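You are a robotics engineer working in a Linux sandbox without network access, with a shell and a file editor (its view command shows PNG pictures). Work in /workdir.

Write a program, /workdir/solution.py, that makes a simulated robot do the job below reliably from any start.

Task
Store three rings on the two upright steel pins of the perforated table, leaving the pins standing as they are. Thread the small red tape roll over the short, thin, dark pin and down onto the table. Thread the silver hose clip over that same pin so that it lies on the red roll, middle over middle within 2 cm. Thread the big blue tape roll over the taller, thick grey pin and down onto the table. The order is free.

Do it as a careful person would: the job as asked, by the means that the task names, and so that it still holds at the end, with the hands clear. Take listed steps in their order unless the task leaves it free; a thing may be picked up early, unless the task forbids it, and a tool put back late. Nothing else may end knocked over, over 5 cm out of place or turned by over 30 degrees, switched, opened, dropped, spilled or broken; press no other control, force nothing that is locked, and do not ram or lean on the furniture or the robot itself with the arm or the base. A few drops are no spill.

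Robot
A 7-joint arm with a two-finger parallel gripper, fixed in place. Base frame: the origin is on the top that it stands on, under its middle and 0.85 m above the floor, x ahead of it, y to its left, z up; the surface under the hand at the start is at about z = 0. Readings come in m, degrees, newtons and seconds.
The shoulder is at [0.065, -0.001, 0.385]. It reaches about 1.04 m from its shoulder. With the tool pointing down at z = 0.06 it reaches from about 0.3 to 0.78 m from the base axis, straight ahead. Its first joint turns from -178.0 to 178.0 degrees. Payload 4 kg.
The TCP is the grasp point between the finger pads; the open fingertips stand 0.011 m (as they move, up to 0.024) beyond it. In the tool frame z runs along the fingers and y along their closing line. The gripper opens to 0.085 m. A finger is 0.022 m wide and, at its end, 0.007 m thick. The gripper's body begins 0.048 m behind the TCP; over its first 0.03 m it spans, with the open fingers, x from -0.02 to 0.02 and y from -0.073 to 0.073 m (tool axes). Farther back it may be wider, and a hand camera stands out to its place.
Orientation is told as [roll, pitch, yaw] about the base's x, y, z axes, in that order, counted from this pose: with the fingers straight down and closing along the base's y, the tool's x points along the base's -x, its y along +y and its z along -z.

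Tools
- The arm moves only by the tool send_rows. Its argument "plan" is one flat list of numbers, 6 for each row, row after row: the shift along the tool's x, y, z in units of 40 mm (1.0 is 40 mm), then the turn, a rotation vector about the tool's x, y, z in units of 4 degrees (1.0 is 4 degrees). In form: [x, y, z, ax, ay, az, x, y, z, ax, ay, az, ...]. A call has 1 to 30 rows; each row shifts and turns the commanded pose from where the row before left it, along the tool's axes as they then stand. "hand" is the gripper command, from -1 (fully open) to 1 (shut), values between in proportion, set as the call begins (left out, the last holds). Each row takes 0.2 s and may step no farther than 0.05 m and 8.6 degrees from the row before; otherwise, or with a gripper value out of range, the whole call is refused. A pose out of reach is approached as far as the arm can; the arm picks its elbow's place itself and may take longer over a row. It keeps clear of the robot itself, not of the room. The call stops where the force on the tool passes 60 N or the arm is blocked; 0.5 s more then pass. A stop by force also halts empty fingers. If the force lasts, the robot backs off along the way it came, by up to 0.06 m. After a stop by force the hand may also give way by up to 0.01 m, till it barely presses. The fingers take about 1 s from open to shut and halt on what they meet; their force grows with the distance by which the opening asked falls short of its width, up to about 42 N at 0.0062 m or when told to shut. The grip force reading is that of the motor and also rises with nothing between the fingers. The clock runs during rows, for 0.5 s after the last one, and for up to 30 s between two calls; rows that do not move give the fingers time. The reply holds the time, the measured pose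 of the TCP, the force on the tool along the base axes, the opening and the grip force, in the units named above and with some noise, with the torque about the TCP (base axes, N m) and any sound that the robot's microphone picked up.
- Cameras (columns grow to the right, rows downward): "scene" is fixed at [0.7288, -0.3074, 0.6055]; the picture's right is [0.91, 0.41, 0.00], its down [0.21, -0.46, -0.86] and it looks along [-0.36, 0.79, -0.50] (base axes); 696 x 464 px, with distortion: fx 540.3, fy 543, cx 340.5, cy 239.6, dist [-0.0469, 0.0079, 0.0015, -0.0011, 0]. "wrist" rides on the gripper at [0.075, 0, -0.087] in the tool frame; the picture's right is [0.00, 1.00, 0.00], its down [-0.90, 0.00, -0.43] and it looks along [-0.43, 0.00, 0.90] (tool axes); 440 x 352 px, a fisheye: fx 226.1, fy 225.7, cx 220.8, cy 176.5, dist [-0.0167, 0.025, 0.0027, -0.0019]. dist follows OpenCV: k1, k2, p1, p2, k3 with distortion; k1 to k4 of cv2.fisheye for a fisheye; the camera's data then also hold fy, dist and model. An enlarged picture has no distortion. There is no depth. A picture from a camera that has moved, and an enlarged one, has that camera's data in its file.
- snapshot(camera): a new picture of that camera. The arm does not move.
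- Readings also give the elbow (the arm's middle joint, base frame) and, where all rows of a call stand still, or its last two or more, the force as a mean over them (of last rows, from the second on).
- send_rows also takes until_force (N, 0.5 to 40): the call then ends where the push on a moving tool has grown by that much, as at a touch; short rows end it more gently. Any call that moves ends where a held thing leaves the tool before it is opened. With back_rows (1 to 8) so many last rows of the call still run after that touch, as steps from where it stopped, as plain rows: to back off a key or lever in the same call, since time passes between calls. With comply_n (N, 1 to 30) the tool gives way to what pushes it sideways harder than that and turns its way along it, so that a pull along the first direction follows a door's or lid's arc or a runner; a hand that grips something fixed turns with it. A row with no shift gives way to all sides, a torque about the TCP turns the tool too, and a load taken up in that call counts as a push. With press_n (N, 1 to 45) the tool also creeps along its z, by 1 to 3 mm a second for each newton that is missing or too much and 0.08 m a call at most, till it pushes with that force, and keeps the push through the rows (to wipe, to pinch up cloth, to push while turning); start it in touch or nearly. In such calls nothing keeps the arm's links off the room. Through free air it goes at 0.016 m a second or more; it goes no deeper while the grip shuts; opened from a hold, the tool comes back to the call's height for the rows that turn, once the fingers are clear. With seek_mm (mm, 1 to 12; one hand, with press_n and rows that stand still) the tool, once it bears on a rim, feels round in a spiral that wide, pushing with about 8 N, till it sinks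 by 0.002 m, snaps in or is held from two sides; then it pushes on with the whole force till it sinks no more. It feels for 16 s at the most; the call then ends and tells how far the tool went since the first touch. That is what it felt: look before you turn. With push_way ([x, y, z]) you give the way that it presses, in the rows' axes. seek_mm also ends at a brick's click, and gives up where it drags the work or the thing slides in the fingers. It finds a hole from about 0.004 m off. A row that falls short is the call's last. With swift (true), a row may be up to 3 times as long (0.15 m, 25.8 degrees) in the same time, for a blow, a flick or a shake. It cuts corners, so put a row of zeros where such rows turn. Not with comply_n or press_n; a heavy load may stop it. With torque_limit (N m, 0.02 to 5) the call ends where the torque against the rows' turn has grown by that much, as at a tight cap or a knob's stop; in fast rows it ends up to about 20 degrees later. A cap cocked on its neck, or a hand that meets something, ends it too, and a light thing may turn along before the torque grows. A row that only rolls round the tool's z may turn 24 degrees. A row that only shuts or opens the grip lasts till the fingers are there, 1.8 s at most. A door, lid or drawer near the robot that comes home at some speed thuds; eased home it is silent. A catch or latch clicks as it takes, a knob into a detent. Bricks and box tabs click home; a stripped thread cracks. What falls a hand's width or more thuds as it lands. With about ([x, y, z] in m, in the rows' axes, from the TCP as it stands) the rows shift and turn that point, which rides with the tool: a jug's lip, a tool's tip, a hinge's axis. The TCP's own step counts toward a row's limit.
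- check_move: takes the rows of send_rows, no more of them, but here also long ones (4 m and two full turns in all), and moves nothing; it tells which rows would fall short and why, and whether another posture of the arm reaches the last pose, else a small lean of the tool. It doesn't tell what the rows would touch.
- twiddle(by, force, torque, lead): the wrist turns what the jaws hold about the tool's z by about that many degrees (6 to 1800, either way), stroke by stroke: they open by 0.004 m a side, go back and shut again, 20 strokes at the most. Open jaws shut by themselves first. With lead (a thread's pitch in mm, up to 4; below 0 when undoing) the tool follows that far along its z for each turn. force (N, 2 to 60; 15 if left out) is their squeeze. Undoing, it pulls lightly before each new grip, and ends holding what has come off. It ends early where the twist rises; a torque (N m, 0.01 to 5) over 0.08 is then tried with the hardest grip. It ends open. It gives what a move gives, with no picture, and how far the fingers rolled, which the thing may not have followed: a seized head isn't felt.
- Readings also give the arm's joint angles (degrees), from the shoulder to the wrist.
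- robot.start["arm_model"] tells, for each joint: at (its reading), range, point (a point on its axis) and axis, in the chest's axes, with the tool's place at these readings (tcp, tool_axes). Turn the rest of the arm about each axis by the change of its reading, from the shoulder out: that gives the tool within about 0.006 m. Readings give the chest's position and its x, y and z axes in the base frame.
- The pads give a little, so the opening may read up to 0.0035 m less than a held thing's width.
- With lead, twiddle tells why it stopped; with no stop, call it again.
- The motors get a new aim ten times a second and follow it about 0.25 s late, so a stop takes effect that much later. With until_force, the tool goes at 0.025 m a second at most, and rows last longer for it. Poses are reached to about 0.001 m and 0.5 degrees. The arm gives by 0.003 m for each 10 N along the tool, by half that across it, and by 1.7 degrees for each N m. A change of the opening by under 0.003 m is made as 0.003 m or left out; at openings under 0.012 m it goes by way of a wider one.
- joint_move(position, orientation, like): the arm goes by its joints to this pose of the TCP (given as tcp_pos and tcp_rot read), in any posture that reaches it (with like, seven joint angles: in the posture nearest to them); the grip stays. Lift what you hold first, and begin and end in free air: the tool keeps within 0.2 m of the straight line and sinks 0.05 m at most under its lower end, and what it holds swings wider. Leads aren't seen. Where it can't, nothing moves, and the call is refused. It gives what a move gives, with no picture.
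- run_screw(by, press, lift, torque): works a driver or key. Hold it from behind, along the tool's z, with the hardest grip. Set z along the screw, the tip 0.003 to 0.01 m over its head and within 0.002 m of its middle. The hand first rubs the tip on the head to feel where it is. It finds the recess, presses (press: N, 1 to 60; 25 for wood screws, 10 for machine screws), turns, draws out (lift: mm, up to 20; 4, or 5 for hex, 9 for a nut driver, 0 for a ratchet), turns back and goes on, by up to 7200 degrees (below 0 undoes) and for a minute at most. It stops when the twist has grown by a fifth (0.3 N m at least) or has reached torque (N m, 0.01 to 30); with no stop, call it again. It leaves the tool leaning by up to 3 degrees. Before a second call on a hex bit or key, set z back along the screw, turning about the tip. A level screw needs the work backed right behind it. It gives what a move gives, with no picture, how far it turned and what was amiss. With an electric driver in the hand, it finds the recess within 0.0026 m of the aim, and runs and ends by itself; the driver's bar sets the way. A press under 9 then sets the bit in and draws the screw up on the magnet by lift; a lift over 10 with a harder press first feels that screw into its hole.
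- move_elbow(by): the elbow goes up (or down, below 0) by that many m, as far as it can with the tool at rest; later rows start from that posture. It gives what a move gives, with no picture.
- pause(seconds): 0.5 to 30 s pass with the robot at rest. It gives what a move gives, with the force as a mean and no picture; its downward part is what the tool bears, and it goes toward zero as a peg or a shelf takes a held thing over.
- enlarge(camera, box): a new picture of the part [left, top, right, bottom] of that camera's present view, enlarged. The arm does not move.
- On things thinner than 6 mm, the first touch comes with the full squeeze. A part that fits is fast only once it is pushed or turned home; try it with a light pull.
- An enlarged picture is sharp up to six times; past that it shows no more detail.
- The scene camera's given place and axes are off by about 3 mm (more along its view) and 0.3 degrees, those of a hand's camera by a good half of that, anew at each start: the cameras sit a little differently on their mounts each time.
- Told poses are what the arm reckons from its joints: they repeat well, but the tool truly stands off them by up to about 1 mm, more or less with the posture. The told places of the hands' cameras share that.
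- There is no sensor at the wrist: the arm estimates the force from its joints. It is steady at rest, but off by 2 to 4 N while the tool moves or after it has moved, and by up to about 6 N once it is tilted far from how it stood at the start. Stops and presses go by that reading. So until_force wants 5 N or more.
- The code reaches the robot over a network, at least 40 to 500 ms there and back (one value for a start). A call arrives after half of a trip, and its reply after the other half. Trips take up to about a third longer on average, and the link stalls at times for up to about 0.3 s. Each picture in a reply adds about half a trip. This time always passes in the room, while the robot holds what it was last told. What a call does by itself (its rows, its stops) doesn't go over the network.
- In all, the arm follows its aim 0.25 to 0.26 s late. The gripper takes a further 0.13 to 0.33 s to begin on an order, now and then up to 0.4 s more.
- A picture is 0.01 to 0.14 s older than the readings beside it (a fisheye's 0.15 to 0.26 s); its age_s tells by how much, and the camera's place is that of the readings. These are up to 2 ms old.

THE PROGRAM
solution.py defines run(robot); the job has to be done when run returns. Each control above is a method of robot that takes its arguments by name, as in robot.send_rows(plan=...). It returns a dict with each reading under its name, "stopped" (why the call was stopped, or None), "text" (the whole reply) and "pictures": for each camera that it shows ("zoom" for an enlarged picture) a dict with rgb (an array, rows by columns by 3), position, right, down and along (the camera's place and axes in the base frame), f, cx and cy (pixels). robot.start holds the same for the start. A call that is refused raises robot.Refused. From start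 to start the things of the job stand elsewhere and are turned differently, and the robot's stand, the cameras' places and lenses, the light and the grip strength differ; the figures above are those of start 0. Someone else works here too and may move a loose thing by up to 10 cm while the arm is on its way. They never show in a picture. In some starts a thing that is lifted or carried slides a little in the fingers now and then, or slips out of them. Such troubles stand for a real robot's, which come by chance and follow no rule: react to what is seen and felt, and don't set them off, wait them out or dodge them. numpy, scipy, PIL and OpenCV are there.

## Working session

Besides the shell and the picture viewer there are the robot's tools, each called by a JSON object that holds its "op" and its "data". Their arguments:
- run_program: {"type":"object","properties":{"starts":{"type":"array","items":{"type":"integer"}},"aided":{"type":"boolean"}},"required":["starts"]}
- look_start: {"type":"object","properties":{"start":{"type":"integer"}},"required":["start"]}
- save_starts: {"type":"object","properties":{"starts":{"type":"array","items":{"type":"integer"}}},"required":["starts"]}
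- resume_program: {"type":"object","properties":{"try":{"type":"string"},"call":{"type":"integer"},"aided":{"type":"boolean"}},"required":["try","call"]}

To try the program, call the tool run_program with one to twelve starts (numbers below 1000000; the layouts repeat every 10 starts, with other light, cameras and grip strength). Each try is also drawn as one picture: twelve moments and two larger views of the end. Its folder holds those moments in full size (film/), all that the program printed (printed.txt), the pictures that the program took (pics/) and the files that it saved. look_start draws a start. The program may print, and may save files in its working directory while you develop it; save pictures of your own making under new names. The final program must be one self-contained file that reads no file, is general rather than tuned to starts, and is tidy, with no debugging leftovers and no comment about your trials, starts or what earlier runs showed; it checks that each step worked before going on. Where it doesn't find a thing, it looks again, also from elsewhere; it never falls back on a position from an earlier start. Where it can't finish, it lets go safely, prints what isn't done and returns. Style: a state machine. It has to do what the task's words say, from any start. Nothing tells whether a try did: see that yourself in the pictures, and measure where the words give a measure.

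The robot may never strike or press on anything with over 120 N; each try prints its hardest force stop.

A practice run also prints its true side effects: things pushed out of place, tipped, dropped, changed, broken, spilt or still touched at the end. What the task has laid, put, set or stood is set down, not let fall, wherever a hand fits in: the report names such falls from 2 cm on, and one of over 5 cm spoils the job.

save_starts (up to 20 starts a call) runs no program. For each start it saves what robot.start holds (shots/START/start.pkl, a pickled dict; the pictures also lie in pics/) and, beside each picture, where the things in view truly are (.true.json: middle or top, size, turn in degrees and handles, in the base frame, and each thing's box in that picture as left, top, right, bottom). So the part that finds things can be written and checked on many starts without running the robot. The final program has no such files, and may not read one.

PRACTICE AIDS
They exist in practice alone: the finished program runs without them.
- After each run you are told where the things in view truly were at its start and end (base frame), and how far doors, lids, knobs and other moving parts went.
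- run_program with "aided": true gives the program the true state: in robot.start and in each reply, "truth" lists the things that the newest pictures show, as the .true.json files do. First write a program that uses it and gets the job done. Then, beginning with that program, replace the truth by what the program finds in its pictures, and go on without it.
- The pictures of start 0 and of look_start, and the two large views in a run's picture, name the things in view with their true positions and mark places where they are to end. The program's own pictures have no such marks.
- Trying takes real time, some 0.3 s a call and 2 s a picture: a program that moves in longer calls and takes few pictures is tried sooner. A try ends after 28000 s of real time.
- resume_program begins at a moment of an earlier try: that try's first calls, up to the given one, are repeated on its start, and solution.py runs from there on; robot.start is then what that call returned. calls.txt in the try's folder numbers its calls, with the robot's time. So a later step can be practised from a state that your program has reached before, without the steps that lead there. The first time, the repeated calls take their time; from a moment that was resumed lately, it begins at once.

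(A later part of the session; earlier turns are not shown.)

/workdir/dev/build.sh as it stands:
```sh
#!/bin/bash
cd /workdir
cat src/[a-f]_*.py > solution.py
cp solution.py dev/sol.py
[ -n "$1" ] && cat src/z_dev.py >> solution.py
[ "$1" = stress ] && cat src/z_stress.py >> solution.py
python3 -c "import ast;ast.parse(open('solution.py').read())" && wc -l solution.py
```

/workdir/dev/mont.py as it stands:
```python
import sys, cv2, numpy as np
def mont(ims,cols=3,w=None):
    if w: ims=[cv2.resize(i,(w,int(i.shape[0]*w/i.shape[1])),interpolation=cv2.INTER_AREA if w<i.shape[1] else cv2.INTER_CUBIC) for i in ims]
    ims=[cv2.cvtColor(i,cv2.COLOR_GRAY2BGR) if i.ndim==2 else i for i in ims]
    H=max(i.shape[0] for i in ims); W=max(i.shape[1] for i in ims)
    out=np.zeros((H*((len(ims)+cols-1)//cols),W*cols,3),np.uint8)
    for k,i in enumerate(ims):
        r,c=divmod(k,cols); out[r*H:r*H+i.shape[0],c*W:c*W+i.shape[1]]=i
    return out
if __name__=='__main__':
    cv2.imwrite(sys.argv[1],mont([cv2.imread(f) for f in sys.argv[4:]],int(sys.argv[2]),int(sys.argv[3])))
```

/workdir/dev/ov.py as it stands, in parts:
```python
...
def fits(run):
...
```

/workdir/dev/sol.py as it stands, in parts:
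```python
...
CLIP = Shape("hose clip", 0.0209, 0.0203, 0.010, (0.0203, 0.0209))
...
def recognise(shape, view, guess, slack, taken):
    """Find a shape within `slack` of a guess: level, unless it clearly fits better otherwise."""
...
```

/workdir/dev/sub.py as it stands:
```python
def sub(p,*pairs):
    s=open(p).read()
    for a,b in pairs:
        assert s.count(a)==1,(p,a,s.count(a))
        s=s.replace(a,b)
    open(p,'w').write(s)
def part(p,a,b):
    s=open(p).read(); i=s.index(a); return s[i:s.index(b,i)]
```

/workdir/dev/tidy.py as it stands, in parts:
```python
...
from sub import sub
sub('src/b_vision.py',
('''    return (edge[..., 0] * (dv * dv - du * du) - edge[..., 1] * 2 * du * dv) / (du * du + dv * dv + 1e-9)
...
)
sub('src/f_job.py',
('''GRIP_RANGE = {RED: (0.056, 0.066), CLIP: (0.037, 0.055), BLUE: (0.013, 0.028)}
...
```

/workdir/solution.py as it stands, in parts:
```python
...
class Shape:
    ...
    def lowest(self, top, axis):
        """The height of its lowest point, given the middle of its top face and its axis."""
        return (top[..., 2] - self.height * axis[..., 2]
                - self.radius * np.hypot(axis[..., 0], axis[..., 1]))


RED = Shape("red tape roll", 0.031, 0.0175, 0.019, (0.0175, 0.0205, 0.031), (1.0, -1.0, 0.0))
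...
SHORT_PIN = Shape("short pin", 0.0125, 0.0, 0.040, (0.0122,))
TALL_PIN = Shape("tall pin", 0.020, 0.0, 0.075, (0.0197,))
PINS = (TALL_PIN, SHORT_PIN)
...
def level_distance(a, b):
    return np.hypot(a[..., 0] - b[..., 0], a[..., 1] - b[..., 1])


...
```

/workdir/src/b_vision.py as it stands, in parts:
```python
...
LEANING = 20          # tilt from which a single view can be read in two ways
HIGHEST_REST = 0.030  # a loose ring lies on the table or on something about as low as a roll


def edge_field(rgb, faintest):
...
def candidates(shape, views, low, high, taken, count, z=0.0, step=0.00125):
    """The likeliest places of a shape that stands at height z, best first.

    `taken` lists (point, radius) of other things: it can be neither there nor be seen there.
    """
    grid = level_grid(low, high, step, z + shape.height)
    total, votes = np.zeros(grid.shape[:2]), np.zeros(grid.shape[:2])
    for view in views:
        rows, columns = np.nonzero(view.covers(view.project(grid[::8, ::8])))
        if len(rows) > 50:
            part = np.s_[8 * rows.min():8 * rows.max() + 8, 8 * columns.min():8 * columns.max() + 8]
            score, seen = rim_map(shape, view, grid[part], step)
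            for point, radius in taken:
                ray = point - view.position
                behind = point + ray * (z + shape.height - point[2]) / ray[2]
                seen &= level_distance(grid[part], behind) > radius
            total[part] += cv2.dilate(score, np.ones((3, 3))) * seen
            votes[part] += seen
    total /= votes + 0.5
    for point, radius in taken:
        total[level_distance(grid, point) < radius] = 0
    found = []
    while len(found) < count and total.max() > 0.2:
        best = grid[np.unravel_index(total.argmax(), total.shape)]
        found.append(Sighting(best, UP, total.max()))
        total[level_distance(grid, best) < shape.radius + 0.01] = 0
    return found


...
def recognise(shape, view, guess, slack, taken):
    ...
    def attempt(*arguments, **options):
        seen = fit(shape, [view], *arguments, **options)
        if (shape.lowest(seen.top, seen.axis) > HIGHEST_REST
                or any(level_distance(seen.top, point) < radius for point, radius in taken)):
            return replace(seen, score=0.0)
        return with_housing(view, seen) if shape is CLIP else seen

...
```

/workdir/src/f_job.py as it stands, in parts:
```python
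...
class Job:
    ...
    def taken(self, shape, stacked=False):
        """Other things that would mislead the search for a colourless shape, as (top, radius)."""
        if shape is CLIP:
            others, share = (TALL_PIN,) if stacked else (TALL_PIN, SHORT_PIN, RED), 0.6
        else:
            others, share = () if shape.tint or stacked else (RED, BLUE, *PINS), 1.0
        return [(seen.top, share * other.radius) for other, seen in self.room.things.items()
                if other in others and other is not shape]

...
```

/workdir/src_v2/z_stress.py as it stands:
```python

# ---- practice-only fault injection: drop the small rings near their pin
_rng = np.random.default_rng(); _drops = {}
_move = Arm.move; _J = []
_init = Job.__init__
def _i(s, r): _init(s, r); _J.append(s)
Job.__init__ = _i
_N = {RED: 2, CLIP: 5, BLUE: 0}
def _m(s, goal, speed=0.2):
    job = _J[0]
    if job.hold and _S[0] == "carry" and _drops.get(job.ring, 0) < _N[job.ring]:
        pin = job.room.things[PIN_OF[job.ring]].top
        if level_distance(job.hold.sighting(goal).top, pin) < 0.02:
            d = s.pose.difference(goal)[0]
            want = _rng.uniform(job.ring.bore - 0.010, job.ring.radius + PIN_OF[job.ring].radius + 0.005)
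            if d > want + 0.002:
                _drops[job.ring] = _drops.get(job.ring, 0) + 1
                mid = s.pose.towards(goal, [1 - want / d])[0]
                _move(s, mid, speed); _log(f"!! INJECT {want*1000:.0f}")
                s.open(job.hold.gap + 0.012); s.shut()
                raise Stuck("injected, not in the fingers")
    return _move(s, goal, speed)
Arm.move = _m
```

View /workdir/runs/018_start79/film.png

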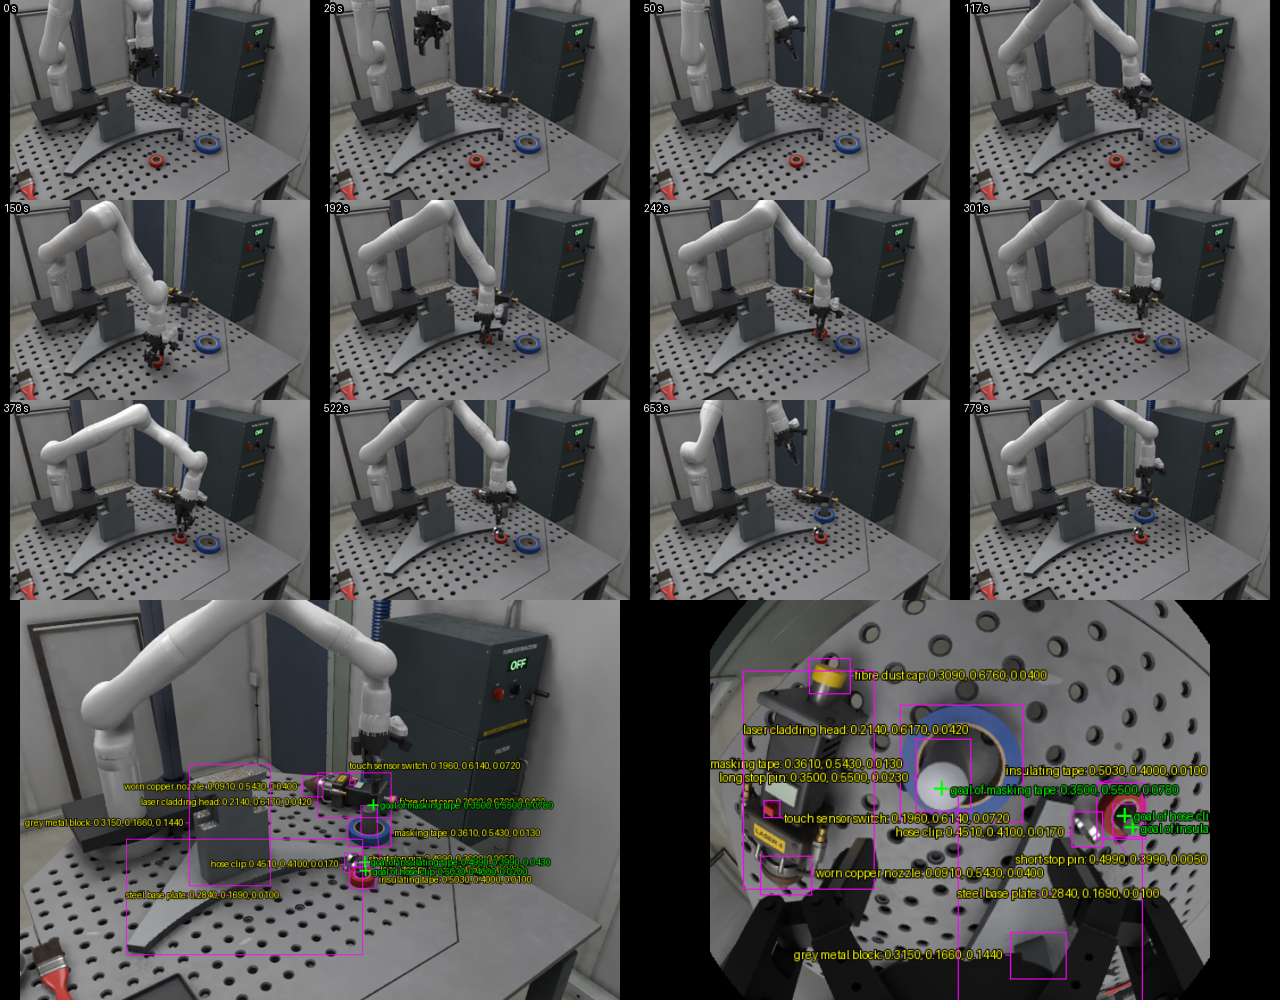

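```bash
cd /workdir && grep -n "60 N\|force\|!!" runs/018_start79/log.txt | cut -c1-220 | head -30; echo; awk '/INJECT 22/{f=1} f' runs/018_start79/log.txt | grep -v "^    #" | cut -c1-200 | head -50
```

```text
93:    #63 t149.6 send n6 {'until_force': 8} (564.1,215.8,22.0) [0.0, -0.1, -156.7] F[-1.0, 2.0, 1.1] gap80.4/0.0 q[16, 62, -12, 84, 18, 36, -14] e0.58  
99:    #66 t155.6 send n8 {'until_force': 12} (564.5,215.7,57.1) [-0.2, -0.2, -156.8] F[-0.9, 1.4, -0.8] gap60.4/33.3 q[15, 58, -13, 84, 18, 40, -13] e0.61  
105:!! INJECT 18
108:!! Stuck injected, not in the fingers
111:    #73 t170.3 send n2 {'until_force': 12} (506.3,382.8,84.9) [0.0, 0.6, -139.7] F[-0.8, 0.5, -3.3] gap72.4/0.0 q[32, 59, -16, 75, 19, 48, -13] e0.60  
132:    #83 t189.0 send n6 {'until_force': 8} (463.9,339.6,21.9) [-0.1, 0.0, -139.8] F[-2.2, 1.4, -1.0] gap80.4/0.0 q[32, 61, -14, 88, 22, 34, -17] e0.59  
138:    #86 t195.1 send n8 {'until_force': 12} (463.4,339.1,57.3) [0.3, 0.1, -140.0] F[0.0, 2.1, -1.1] gap61.2/33.0 q[32, 57, -14, 89, 21, 37, -17] e0.62  
144:!! INJECT 16
147:!! Stuck injected, not in the fingers
150:    #93 t207.9 send n2 {'until_force': 12} (491.5,386.2,85.1) [0.1, 0.6, -138.5] F[-0.2, 2.6, 0.7] gap72.4/0.0 q[33, 58, -16, 77, 19, 46, -14] e0.61  
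169:    #103 t224.7 send n6 {'until_force': 8} (462.0,344.3,22.0) [0.1, 0.1, -139.2] F[0.4, -0.3, -1.8] gap80.4/0.0 q[32, 61, -14, 88, 22, 34, -17] e0.59  
175:    #106 t230.8 send n8 {'until_force': 12} (462.1,344.2,57.8) [0.1, 0.2, -139.2] F[-0.1, 1.2, -1.2] gap60.9/33.0 q[32, 57, -15, 89, 21, 37, -16] e0.62  
185:    #112 t240.2 send n2 {'until_force': 7} (499.5,400.1,67.5) [0.7, 0.8, -137.7] F[-0.5, 0.6, 1.9] gap60.9/33.0 q[34, 61, -16, 74, 20, 47, -14] e0.59  
186:    #113 t242.4 send n6 {'until_force': 7} (499.1,399.6,51.3) [0.7, 0.7, -137.8] F[-0.4, 0.2, 1.8] gap60.9/32.9 q[35, 63, -16, 74, 20, 45, -14] e0.58  
188:    #114 t244.7 send n7 {'until_force': 7} (500.3,398.8,27.2) [0.7, 0.8, -137.8] F[-0.1, 0.4, -0.5] gap60.9/32.9 q[35, 65, -15, 73, 21, 43, -14] e0.56  
189:    #115 t247.1 send n12 {'until_force': 6} (499.8,399.9,22.4) [0.5, 0.7, -137.7] F[-1.4, 1.1, 0.1] gap60.9/32.6 q[35, 66, -15, 73, 21, 43, -14] e0.56 stopped in row 7: the force on the tool changed  
192:    #117 t252.2 send n13 {'until_force': 12} (499.9,400.3,84.6) [0.5, 0.7, -137.7] F[-1.0, 1.1, -1.0] gap72.1/0.0 q[34, 60, -16, 73, 19, 49, -13] e0.60  
216:    #128 t272.0 send n6 {'until_force': 8} (441.6,663.3,26.2) [0.1, 15.2, -139.8] F[0.4, -0.6, 1.7] gap63.9/0.1 q[60, 78, -8, 40, 18, 49, -31] e0.47  
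224:    #131 t279.4 send n8 {'until_force': 12} (441.2,662.8,61.1) [0.0, 15.2, -140.2] F[0.7, 0.2, -0.3] gap41.1/33.8 q[60, 75, -8, 41, 18, 51, -31] e0.49  
231:!! INJECT 16
234:!! Stuck injected, not in the fingers
237:    #139 t295.6 send n2 {'until_force': 12} (493.4,416.8,84.9) [-0.6, 19.9, 174.9] F[0.1, -0.8, -1.1] gap52.4/0.0 q[59, 55, 12, 88, 14, 27, -70] e0.62  
287:    #162 t354.0 send n7 {'until_force': 8} (496.5,422.4,35.9) [5.7, 48.4, -81.7] F[0.4, 0.6, 4.8] gap64.4/0.0 q[18, 69, -9, 96, -94, 37, 165] e0.54  
295:    #165 t361.1 send n8 {'until_force': 12} (496.5,422.8,71.4) [5.4, 48.6, -82.1] F[-1.8, 3.6, 1.4] gap50.0/33.0 q[17, 64, -9, 97, -91, 37, 160] e0.57  
315:    #177 t385.1 send n2 {'until_force': 7} (490.8,410.7,75.8) [-3.1, -26.2, -67.0] F[0.7, 0.3, 3.8] gap50.0/32.8 q[68, 76, 42, 50, -19, 77, 70] e0.48  
316:    #178 t387.5 send n7 {'until_force': 7} (489.0,410.7,54.2) [-3.8, -25.4, -67.2] F[0.1, 0.7, -0.5] gap50.0/31.5 q[67, 78, 41, 49, -20, 76, 69] e0.47  
318:    #179 t388.6 send n1 {'until_force': 7} (490.4,411.9,50.9) [-3.4, -25.8, -66.9] F[0.7, -0.7, 0.8] gap50.0/32.0 q[68, 78, 41, 49, -20, 76, 69] e0.47  
319:    #180 t390.7 send n12 {'until_force': 6} (490.5,410.7,46.1) [-3.2, -26.3, -66.6] F[1.7, -2.0, -0.9] gap33.2/2.0 q[68, 79, 41, 49, -19, 75, 69] e0.46 stopped in row 6: the force on the tool passed i 
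320:!! Stuck the ring is not in the fingers
323:    #182 t395.1 send n8 {'until_force': 12} (489.7,412.2,84.9) [-2.9, -26.2, -66.6] F[-0.6, -0.6, -3.2] gap60.0/0.1 q[68, 75, 41, 51, -18, 77, 70] e0.49  

!! INJECT 22
!! Stuck injected, not in the fingers
== RECOVER hose clip t482.5 Hold((0.2,0.8,14.0) ax[0.09, 0.0, -1.0] gap42.0)
  candidates short pin -> ([(498.2,397.7,40.0) tilt0 s0.62]) 0.0s
  fit short pin -> [(499.1,398.7,40.0) tilt0 s0.91] TRUE (499.0,399.0,40.0) tilt0 yaw104.0 0.2s
== LOCATE hose clip t490.6 
  candidates hose clip -> ([(499.4,396.1,10.0) tilt0 s0.61]) 0.0s
  fit hose clip -> [(499.3,397.0,10.0) tilt0 s0.58] TRUE (447.4,409.1,23.0) tilt99 yaw104.0 0.3s
  fit hose clip -> [(503.8,399.5,18.1) tilt12 s0.76] TRUE (447.4,409.1,23.0) tilt99 yaw104.0 0.6s
  fit hose clip -> [(501.8,401.5,21.6) tilt30 s0.73] TRUE (447.4,409.1,23.0) tilt99 yaw104.0 0.6s
== SEARCH hose clip t493.5 
  candidates hose clip -> ([(418.8,443.8,10.0) tilt0 s0.29] [(597.5,481.3,10.0) tilt0 s0.29]) 0.2s
  candidates hose clip -> ([(420.1,439.1,10.0) tilt0 s0.25]) 0.0s
  fit hose clip -> [(420.4,439.0,10.0) tilt0 s0.20] TRUE (447.4,409.1,23.0) tilt99 yaw104.0 0.3s
  fit hose clip -> [(422.1,441.9,19.2) tilt8 s0.30] TRUE (447.4,409.1,23.0) tilt99 yaw104.0 0.9s
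  fit hose clip -> [(422.1,441.9,19.1) tilt7 s0.30] TRUE (447.4,409.1,23.0) tilt99 yaw104.0 0.5s
  candidates hose clip -> ([(616.2,473.6,10.0) tilt0 s0.28]) 0.0s
  fit hose clip -> [(616.3,473.9,10.0) tilt0 s0.27] TRUE (447.4,409.1,23.0) tilt99 yaw104.0 0.3s
  fit hose clip -> [(594.4,477.5,28.9) tilt12 s0.38] TRUE (447.4,409.1,23.0) tilt99 yaw104.0 0.7s
  fit hose clip -> [(594.0,477.6,28.9) tilt15 s0.38] TRUE (447.4,409.1,23.0) tilt99 yaw104.0 0.8s
  candidates hose clip -> ([(504.2,394.3,10.0) tilt0 s0.63]) 0.0s
  fit hose clip -> [(504.3,394.7,10.0) tilt0 s0.69] TRUE (447.4,409.1,23.0) tilt99 yaw104.0 0.2s
  fit hose clip -> [(503.8,399.5,18.1) tilt6 s0.79] TRUE (447.4,409.1,23.0) tilt99 yaw104.0 1.1s
  fit hose clip -> [(502.8,400.8,19.2) tilt35 s0.83] TRUE (447.4,409.1,23.0) tilt99 yaw104.0 0.5s
  candidates hose clip -> ([(497.6,400.9,10.0) tilt0 s0.59]) 0.0s
  fit hose clip -> [(497.1,400.5,10.0) tilt0 s0.57] TRUE (447.4,409.1,23.0) tilt99 yaw104.0 0.3s
  fit hose clip -> [(503.5,397.3,24.1) tilt33 s0.71] TRUE (447.4,409.1,23.0) tilt99 yaw104.0 2.2s
  fit hose clip -> [(503.5,397.3,24.1) tilt33 s0.71] TRUE (447.4,409.1,23.0) tilt99 yaw104.0 0.5s
  candidates hose clip -> ([(503.8,400.9,29.0) tilt0 s0.53]) 0.0s
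  fit hose clip -> [(503.0,399.3,29.0) tilt0 s0.54] TRUE (447.4,409.1,23.0) tilt99 yaw104.0 0.3s
  fit hose clip -> [(501.9,396.6,19.8) tilt38 s0.72] TRUE (447.4,409.1,23.0) tilt99 yaw104.0 2.4s
  fit hose clip -> [(501.8,396.6,19.6) tilt37 s0.72] TRUE (447.4,409.1,23.0) tilt99 yaw104.0 0.6s
  candidates short pin -> ([(498.2,397.7,40.0) tilt0 s0.62]) 0.0s
  fit short pin -> [(499.1,398.6,40.0) tilt0 s0.90] TRUE (499.0,399.0,40.0) tilt0 yaw104.0 0.2s
  fit hose clip -> [(504.8,415.6,29.4) tilt39 s0.26] TRUE (447.4,409.1,23.0) tilt99 yaw104.0 1.0s
  fit hose clip -> [(515.1,410.8,30.2) tilt41 s0.26] TRUE (447.4,409.1,23.0) tilt99 yaw104.0 0.9s
  fit hose clip -> [(515.0,409.6,30.6) tilt36 s0.26] TRUE (447.4,409.1,23.0) tilt99 yaw104.0 1.0s
  fit hose clip -> [(520.8,400.3,31.9) tilt46 s0.27] TRUE (447.4,409.1,23.0) tilt99 yaw104.0 1.0s
  fit hose clip -> [(507.7,415.8,28.9) tilt40 s0.26] TRUE (447.4,409.1,23.0) tilt99 yaw104.0 1.0s
  fit hose clip -> [(517.8,391.3,30.7) tilt43 s0.27] TRUE (447.4,409.1,23.0) tilt99 yaw104.0 1.0s
  fit hose clip -> [(508.5,401.1,25.9) tilt50 s0.32] TRUE (447.4,409.1,23.0) tilt99 yaw104.0 0.9s
  fit hose clip -> [(477.3,400.9,24.9) tilt60 s0.27] TRUE (447.4,409.1,23.0) tilt99 yaw104.0 0.9s
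  recognise_upset hose clip -> None 9.6s
== REACH hose clip t564.1 
  plan_grip  -> None 1.0s
  plan_grip  -> None 0.4s
== CHOOSE hose clip t564.1 
== LOCATE blue tape roll t564.1 
  candidates blue tape roll -> ([(610.5,470.4,25.0) tilt0 s0.65]) 0.1s
  fit blue tape roll -> [(611.3,470.8,25.0) tilt0 s0.96] TRUE (611.0,471.0,25.5) tilt0 yaw-49.0 0.4s
```

```bash
cd /workdir && awk '/INJECT 23/{f=1} f' runs/018_start77/log.txt | grep -v "^    #" | cut -c1-200 | head -60
```

```text
!! INJECT 23
!! Stuck injected, not in the fingers
== RECOVER hose clip t390.9 Hold((-3.3,0.4,14.8) ax[0.47, -0.02, -0.88] gap42.1)
  candidates short pin -> ([(499.6,398.6,40.0) tilt0 s0.61]) 0.0s
  fit short pin -> [(500.2,399.3,40.0) tilt0 s0.92] TRUE (500.0,400.0,40.0) tilt0 yaw90.0 0.2s
== LOCATE hose clip t399.6 
  candidates hose clip -> ([(502.5,400.7,29.0) tilt0 s0.57]) 0.0s
  fit hose clip -> [(501.8,401.3,29.0) tilt0 s0.49] TRUE (504.2,410.4,59.0) tilt164 yaw168.0 0.2s
  fit hose clip -> [(499.2,397.1,16.0) tilt5 s0.80] TRUE (504.2,410.4,59.0) tilt164 yaw168.0 0.8s
  fit hose clip -> [(499.1,397.0,15.8) tilt6 s0.80] TRUE (504.2,410.4,59.0) tilt164 yaw168.0 0.5s
== SEARCH hose clip t401.3 
  candidates hose clip -> ([(418.5,441.7,10.0) tilt0 s0.29] [(632.3,446.7,10.0) tilt0 s0.28]) 0.2s
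  candidates hose clip -> ([(422.2,441.8,10.0) tilt0 s0.25]) 0.0s
  fit hose clip -> [(423.1,442.8,10.0) tilt0 s0.24] TRUE (504.2,410.4,59.0) tilt164 yaw168.0 0.2s
  fit hose clip -> [(429.4,451.1,24.9) tilt25 s0.33] TRUE (504.2,410.4,59.0) tilt164 yaw168.0 0.7s
  fit hose clip -> [(424.3,443.1,23.8) tilt15 s0.31] TRUE (504.2,410.4,59.0) tilt164 yaw168.0 0.8s
  candidates hose clip -> ([(643.8,430.6,10.0) tilt0 s0.28]) 0.0s
  fit hose clip -> [(644.5,430.9,10.0) tilt0 s0.26] TRUE (504.2,410.4,59.0) tilt164 yaw168.0 0.4s
  fit hose clip -> [(643.0,429.7,24.6) tilt26 s0.35] TRUE (504.2,410.4,59.0) tilt164 yaw168.0 0.8s
  fit hose clip -> [(627.9,446.0,22.3) tilt43 s0.38] TRUE (504.2,410.4,59.0) tilt164 yaw168.0 0.6s
  candidates hose clip -> ([(499.5,401.3,29.0) tilt0 s0.58]) 0.0s
  fit hose clip -> [(501.3,401.4,29.0) tilt0 s0.50] TRUE (504.2,410.4,59.0) tilt164 yaw168.0 0.3s
  fit hose clip -> [(500.2,396.6,16.6) tilt4 s0.81] TRUE (504.2,410.4,59.0) tilt164 yaw168.0 0.8s
  fit hose clip -> [(500.2,396.5,16.4) tilt4 s0.81] TRUE (504.2,410.4,59.0) tilt164 yaw168.0 0.5s
  candidates hose clip -> ([(503.1,398.3,29.0) tilt0 s0.57]) 0.0s
  fit hose clip -> [(503.4,400.0,29.0) tilt0 s0.50] TRUE (504.2,410.4,59.0) tilt164 yaw168.0 0.3s
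  fit hose clip -> [(498.5,398.0,15.0) tilt8 s0.82] TRUE (504.2,410.4,59.0) tilt164 yaw168.0 0.7s
  fit hose clip -> [(498.5,398.0,15.1) tilt8 s0.82] TRUE (504.2,410.4,59.0) tilt164 yaw168.0 0.5s
  candidates hose clip -> ([(502.2,400.0,29.0) tilt0 s0.55]) 0.0s
  fit hose clip -> [(499.7,397.7,29.0) tilt0 s0.47] TRUE (504.2,410.4,59.0) tilt164 yaw168.0 0.3s
  fit hose clip -> [(499.6,397.7,17.0) tilt1 s0.83] TRUE (504.2,410.4,59.0) tilt164 yaw168.0 0.8s
  fit hose clip -> [(499.6,397.6,16.9) tilt2 s0.83] TRUE (504.2,410.4,59.0) tilt164 yaw168.0 0.6s
  fit hose clip -> [(517.4,399.8,29.8) tilt48 s0.35] TRUE (504.2,410.4,59.0) tilt164 yaw168.0 0.9s
  fit hose clip -> [(505.9,416.6,29.2) tilt58 s0.35] TRUE (504.2,410.4,59.0) tilt164 yaw168.0 0.9s
  fit hose clip -> [(507.9,413.8,34.1) tilt48 s0.39] TRUE (504.2,410.4,59.0) tilt164 yaw168.0 0.9s
  fit hose clip -> [(504.6,422.1,21.0) tilt44 s0.31] TRUE (504.2,410.4,59.0) tilt164 yaw168.0 0.9s
  fit hose clip -> [(516.4,398.9,30.0) tilt44 s0.35] TRUE (504.2,410.4,59.0) tilt164 yaw168.0 0.9s
  fit hose clip -> [(503.4,415.1,28.6) tilt48 s0.35] TRUE (504.2,410.4,59.0) tilt164 yaw168.0 0.9s
  fit hose clip -> [(524.2,402.2,27.2) tilt65 s0.30] TRUE (504.2,410.4,59.0) tilt164 yaw168.0 0.9s
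  fit hose clip -> [(502.8,421.3,24.9) tilt57 s0.30] TRUE (504.2,410.4,59.0) tilt164 yaw168.0 0.9s
  recognise_upset hose clip -> None 17.1s
  candidates hose clip -> ([(131.3,583.7,10.0) tilt0 s0.40] [(643.8,412.5,10.0) tilt0 s0.40] [(111.3,621.2,10.0) tilt0 s0.34]) 2.0s
  candidates hose clip -> ([(144.6,549.0,10.0) tilt0 s0.38]) 0.0s
  fit hose clip -> [(146.1,547.8,10.0) tilt0 s0.46] TRUE (504.2,410.4,59.0) tilt164 yaw168.0 0.3s
  fit hose clip -> [(148.1,547.2,15.3) tilt18 s0.61] TRUE (504.2,410.4,59.0) tilt164 yaw168.0 0.9s
  fit hose clip -> [(132.3,580.4,19.5) tilt35 s0.51] TRUE (504.2,410.4,59.0) tilt164 yaw168.0 0.5s
== REACH hose clip t492.2 
  plan_grip  -> None 1.0s
  plan_grip  -> None 0.5s
== CHOOSE hose clip t492.2 
== LOCATE blue tape roll t492.2 
  route (<(133.8,597.6,167.7) h83 l0> <(390.1,564.9,141.3) h60 l10> <(546.3,359.1,114.8) h36 l20> <(546.3,359.1,114.8) h36 l20>) 0.1s
  candidates blue tape roll -> ([(637.9,426.0,25.0) tilt0 s0.65]) 0.1s
  fit blue tape roll -> [(638.2,426.5,25.0) tilt0 s0.95] TRUE (638.0,427.0,25.5) tilt0 yaw-160.0 0.3s
== REACH blue tape roll t501.7 
  plan_grip  -> (Hold((1.5,-45.5,11.2) ax[0.77, 0.0, -0.64] gap21.0) <(680.2,406.6,31.0) h76 l50>) 0.5s
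  candidates blue tape roll -> ([(637.2,425.5,25.0) tilt0 s0.49]) 0.1s
  fit blue tape roll -> [(637.8,426.3,25.0) tilt0 s0.69] TRUE (638.0,427.0,25.5) tilt0 yaw-160.0 0.4s
  fit blue tape roll -> [(638.1,426.6,26.1) tilt2 s0.70] TRUE (638.0,427.0,25.5) tilt0 yaw-160.0 0.6s
  fit blue tape roll -> [(638.1,426.7,26.2) tilt2 s0.70] TRUE (638.0,427.0,25.5) tilt0 yaw-160.0 1.1s
```

```bash
cd /workdir && cat > dev/t2.py <<'EOF'
import sys; sys.path.insert(0,'dev')
from sub import sub
sub('src/b_vision.py',
('''HIGHEST_REST = 0.030  # a loose ring lies on the table or on something about as low as a roll
''','''HIGHEST_REST = 0.030  # a loose ring lies on the table or on something about as low as a roll
DEEPEST_DIP = 0.007   # how far a ring may seem to sink into what it lies on
'''),
('''    `taken` lists (point, radius) of other things: it can be neither there nor be seen there.
    """
''','''    `taken` lists (top, radius) of other things: it can neither be inside one nor show through it.
    """
    taken = [(point, radius) for point, radius in taken if z < point[2] - DEEPEST_DIP]
'''),
('''        if (shape.lowest(seen.top, seen.axis) > HIGHEST_REST
                or any(level_distance(seen.top, point) < radius for point, radius in taken)):
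            return replace(seen, score=0.0)
''','''        ground = max((point[2] for point, radius in taken
                      if level_distance(seen.top, point) < radius), default=0.0)
        if not ground - DEEPEST_DIP < shape.lowest(seen.top, seen.axis) < HIGHEST_REST:
            return replace(seen, score=0.0)
'''),
)
sub('src/f_job.py',
('''(TALL_PIN,) if stacked else (TALL_PIN, SHORT_PIN, RED), 0.6''','''(RED, TALL_PIN) if stacked else (RED, *PINS), 0.6'''),
)
EOF
python3 dev/t2.py && dev/build.sh && awk 'length>100' solution.py; cat dev/up.py | head -30
```

```text
1503 solution.py
import sys,time; sys.path.insert(0,'dev')
from ov import *
F=[f for f in fits('014_start47') if f['shape'] is CLIP and f['first'] and f['T']['tilt']>80]
V=[f['view'] for f in F]
for idx in ([0,3,4],):
    vs=[V[i] for i in idx]; t=time.time()
    s=recognise_upset(CLIP,vs,np.array([.5,.4,.02]),.07,[(np.array([.5,.398,0]),.0186)]); print(idx,s.top-s.axis*.005,s.axis,s.score,time.time()-t,F[0]['T'])
ims=[]
for v in [V[i] for i in (0,3,4)]:
    im=v.rgb[...,::-1].copy(); draw(im,v,CLIP,s,(0,255,255)); ims.append(im)
F=[f for f in fits('014_start46') if f['shape'] is CLIP and f['first'] and f['T']['tilt']==118]
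print(len(F))
vs=[f['view'] for f in F]
s=recognise_upset(CLIP,vs,np.array([.5,.4,.02]),.07,[(np.array([.5,.398,0]),.0186)]); print(s.top-s.axis*.005,s.axis,s.score,F[0]['T'])
for v in vs[:3]:
    im=v.rgb[...,::-1].copy(); draw(im,v,CLIP,s,(0,255,255)); ims.append(im)
cv2.imwrite('/tmp/m.png',mont(ims,3,440))
```

```bash
cd /workdir && sed -n 1,30p dev/ov.py && cat > dev/t3.py <<'EOF'
import sys; sys.path.insert(0,'dev')
from ov import *
for run in ['018_start79','018_start72','018_start73','017_start60','017_start61']:
    F=[f for f in fits(run) if f['shape'] is CLIP and f['first'] and level_distance(f['guess'].top,np.array([.5,.4,0]))<0.02 and f.get('state') in ('locate','search','review')]
    for f in F[-7:]:
        s=recognise(CLIP,f['view'],f['guess'],0.02,[(np.array([.502,.399,.019]),.0186),(np.array([.35,.55,.075]),.012)])
        print(run,f['state'],np.round(f['guess'].top*1000),'->',np.round(s.top*1000),round(s.tilt),round(float(s.score),2),'TRUE',f['T']['centre'],f['T']['tilt'])
EOF
python3 dev/t3.py
```

```text
import sys,pickle; sys.path.insert(0,'dev')
from mont import mont
exec(open('dev/sol.py').read())
SH={s.name:s for s in (RED,BLUE,CLIP,SHORT_PIN,TALL_PIN)}
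NAMES = {RED: "insulating tape", BLUE: "masking tape", CLIP: "hose clip", SHORT_PIN: "short stop pin", TALL_PIN: "long stop pin"}
def mkview(d):
    v=View.__new__(View); v.__dict__.update(d); v.__dict__.setdefault('explained',np.zeros(v.rgb.shape[:2],np.uint8)); return v
def fits(run):
    out=[]; last=None
    for name,a,r,T,line,state in pickle.load(open(f'runs/{run}/dev.pkl','rb'))['fits']:
        sh=SH[a[0]]; t=T.get(NAMES[sh]); c=None
        if t:
            c=np.array(t['centre'],float); c[2]+=t['size'][2]/2
            if sh is CLIP: c-=0.0037*direction(t['yaw']-90.0)
        out.append(dict(shape=sh,view=mkview(a[1]),guess=Sighting(**a[2]),seen=Sighting(**r),true=c,T=t,state=state,first=a[1]['rgb'] is not last))
        last=a[1]['rgb']
    return out
def draw(im,v,sh,s,col):
    o=around(s.axis,36)
    for d in (0,sh.height):
        for p in v.project(s.top-d*s.axis+sh.radius*o): cv2.circle(im,(int(p[0]*8),int(p[1]*8)),8,col,-1,cv2.LINE_AA,3)
def pic(f,gain=1.4):
    im=np.uint8(np.clip(f['view'].rgb[...,::-1]*gain,0,255)).copy()
    draw(im,f['view'],f['shape'],f['seen'],(0,255,255))
    if f['true'] is not None: draw(im,f['view'],f['shape'],Sighting(f['true'],UP),(0,255,0))
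    cv2.putText(im,f"{f['state']} {f['seen'].score:.2f}",(5,20),0,.6,(255,255,255),1)
    return im
if __name__=='__main__':
    F=[f for r in sys.argv[2:] for f in fits(r) if sys.argv[1] in f['shape'].name and f['first']]
    cv2.imwrite('/tmp/m.png',mont([pic(f) for f in F[:12]],4 if len(F)>9 else 3,400))
018_start79 search [498. 401.  10.] -> [462. 407.  30.] 47 0.46 TRUE [0.451, 0.41, 0.017] 99
018_start79 search [504. 401.  29.] -> [503. 399.  29.] 0 0.0 TRUE [0.451, 0.41, 0.017] 99
018_start79 search [504. 419.  24.] -> [503. 400.  29.] 0 0.0 TRUE [0.451, 0.41, 0.017] 99
018_start79 locate [497. 395.  10.] -> [459. 413.  18.] 28 0.37 TRUE [0.451, 0.41, 0.017] 99
018_start79 locate [504. 418.  24.] -> [503. 400.  29.] 0 0.0 TRUE [0.451, 0.41, 0.017] 99
018_start79 locate [497. 395.  10.] -> [449. 409.  10.] 0 0.25 TRUE [0.451, 0.41, 0.017] 99
018_start79 locate [504. 419.  24.] -> [503. 399.  29.] 0 0.0 TRUE [0.451, 0.41, 0.017] 99
018_start72 locate [505. 399.  29.] -> [505. 400.  29.] 0 0.0 TRUE [0.447, 0.41, 0.016] 92
018_start72 search [504. 401.  29.] -> [503. 402.  29.] 0 0.0 TRUE [0.447, 0.41, 0.016] 92
018_start72 search [505. 397.  29.] -> [503. 398.  29.] 0 0.0 TRUE [0.447, 0.41, 0.016] 92
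018_start72 search [505. 399.  29.] -> [505. 400.  29.] 0 0.0 TRUE [0.447, 0.41, 0.016] 92
018_start72 locate [505. 399.  29.] -> [505. 401.  29.] 0 0.0 TRUE [0.504, 0.436, 0.016] 154
018_start72 locate [501. 402.  29.] -> [501. 402.  29.] 0 0.93 TRUE [0.5, 0.407, 0.024] 175
018_start72 review [501. 402.  29.] -> [501. 402.  29.] 0 0.92 TRUE [0.5, 0.407, 0.024] 175
018_start73 locate [498. 396.  10.] -> [461. 374.  33.] 32 0.41 TRUE [0.444, 0.385, 0.024] 92
018_start73 search [500. 396.  10.] -> [448. 392.  10.] 0 0.2 TRUE [0.444, 0.385, 0.024] 92
018_start73 search [495. 400.  10.] -> [444. 401.  22.] 57 0.62 TRUE [0.444, 0.385, 0.024] 92
018_start73 search [502. 400.  29.] -> [500. 398.  29.] 0 0.0 TRUE [0.444, 0.385, 0.024] 92
018_start73 search [517. 395.  24.] -> [502. 400.  29.] 0 0.0 TRUE [0.444, 0.385, 0.024] 92
018_start73 locate [499. 402.  29.] -> [499. 402.  29.] 0 0.95 TRUE [0.501, 0.406, 0.025] 0
018_start73 review [500. 401.  29.] -> [499. 402.  29.] 0 0.93 TRUE [0.501, 0.406, 0.025] 0
017_start60 locate [500. 398.  29.] -> [501. 400.  29.] 0 0.96 TRUE [0.499, 0.405, 0.025] 0
017_start60 review [501. 399.  29.] -> [500. 400.  29.] 0 0.96 TRUE [0.499, 0.405, 0.025] 0
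017_start61 locate [499. 402.  29.] -> [499. 402.  29.] 0 0.96 TRUE [0.502, 0.405, 0.025] 0
017_start61 review [499. 402.  29.] -> [499. 402.  29.] 0 0.96 TRUE [0.502, 0.405, 0.025] 0
```

```bash
cd /workdir && dev/build.sh && md5sum solution.py && grep -n "truth\|open(\|pickle\|print(" solution.py | grep -v "arm.open\|def open\|self.open"
```

```text
1503 solution.py
a45a5792eea2cdd2a4f2bf50b6b711de  solution.py
1021:                print(f"Step {state.name} was cut short: {trouble}")
1497:            print(f"Not done: the {ring.name} is not stored on the {PIN_OF[ring].name}.")
1499:            print("All three rings are stored on their pins.")
```

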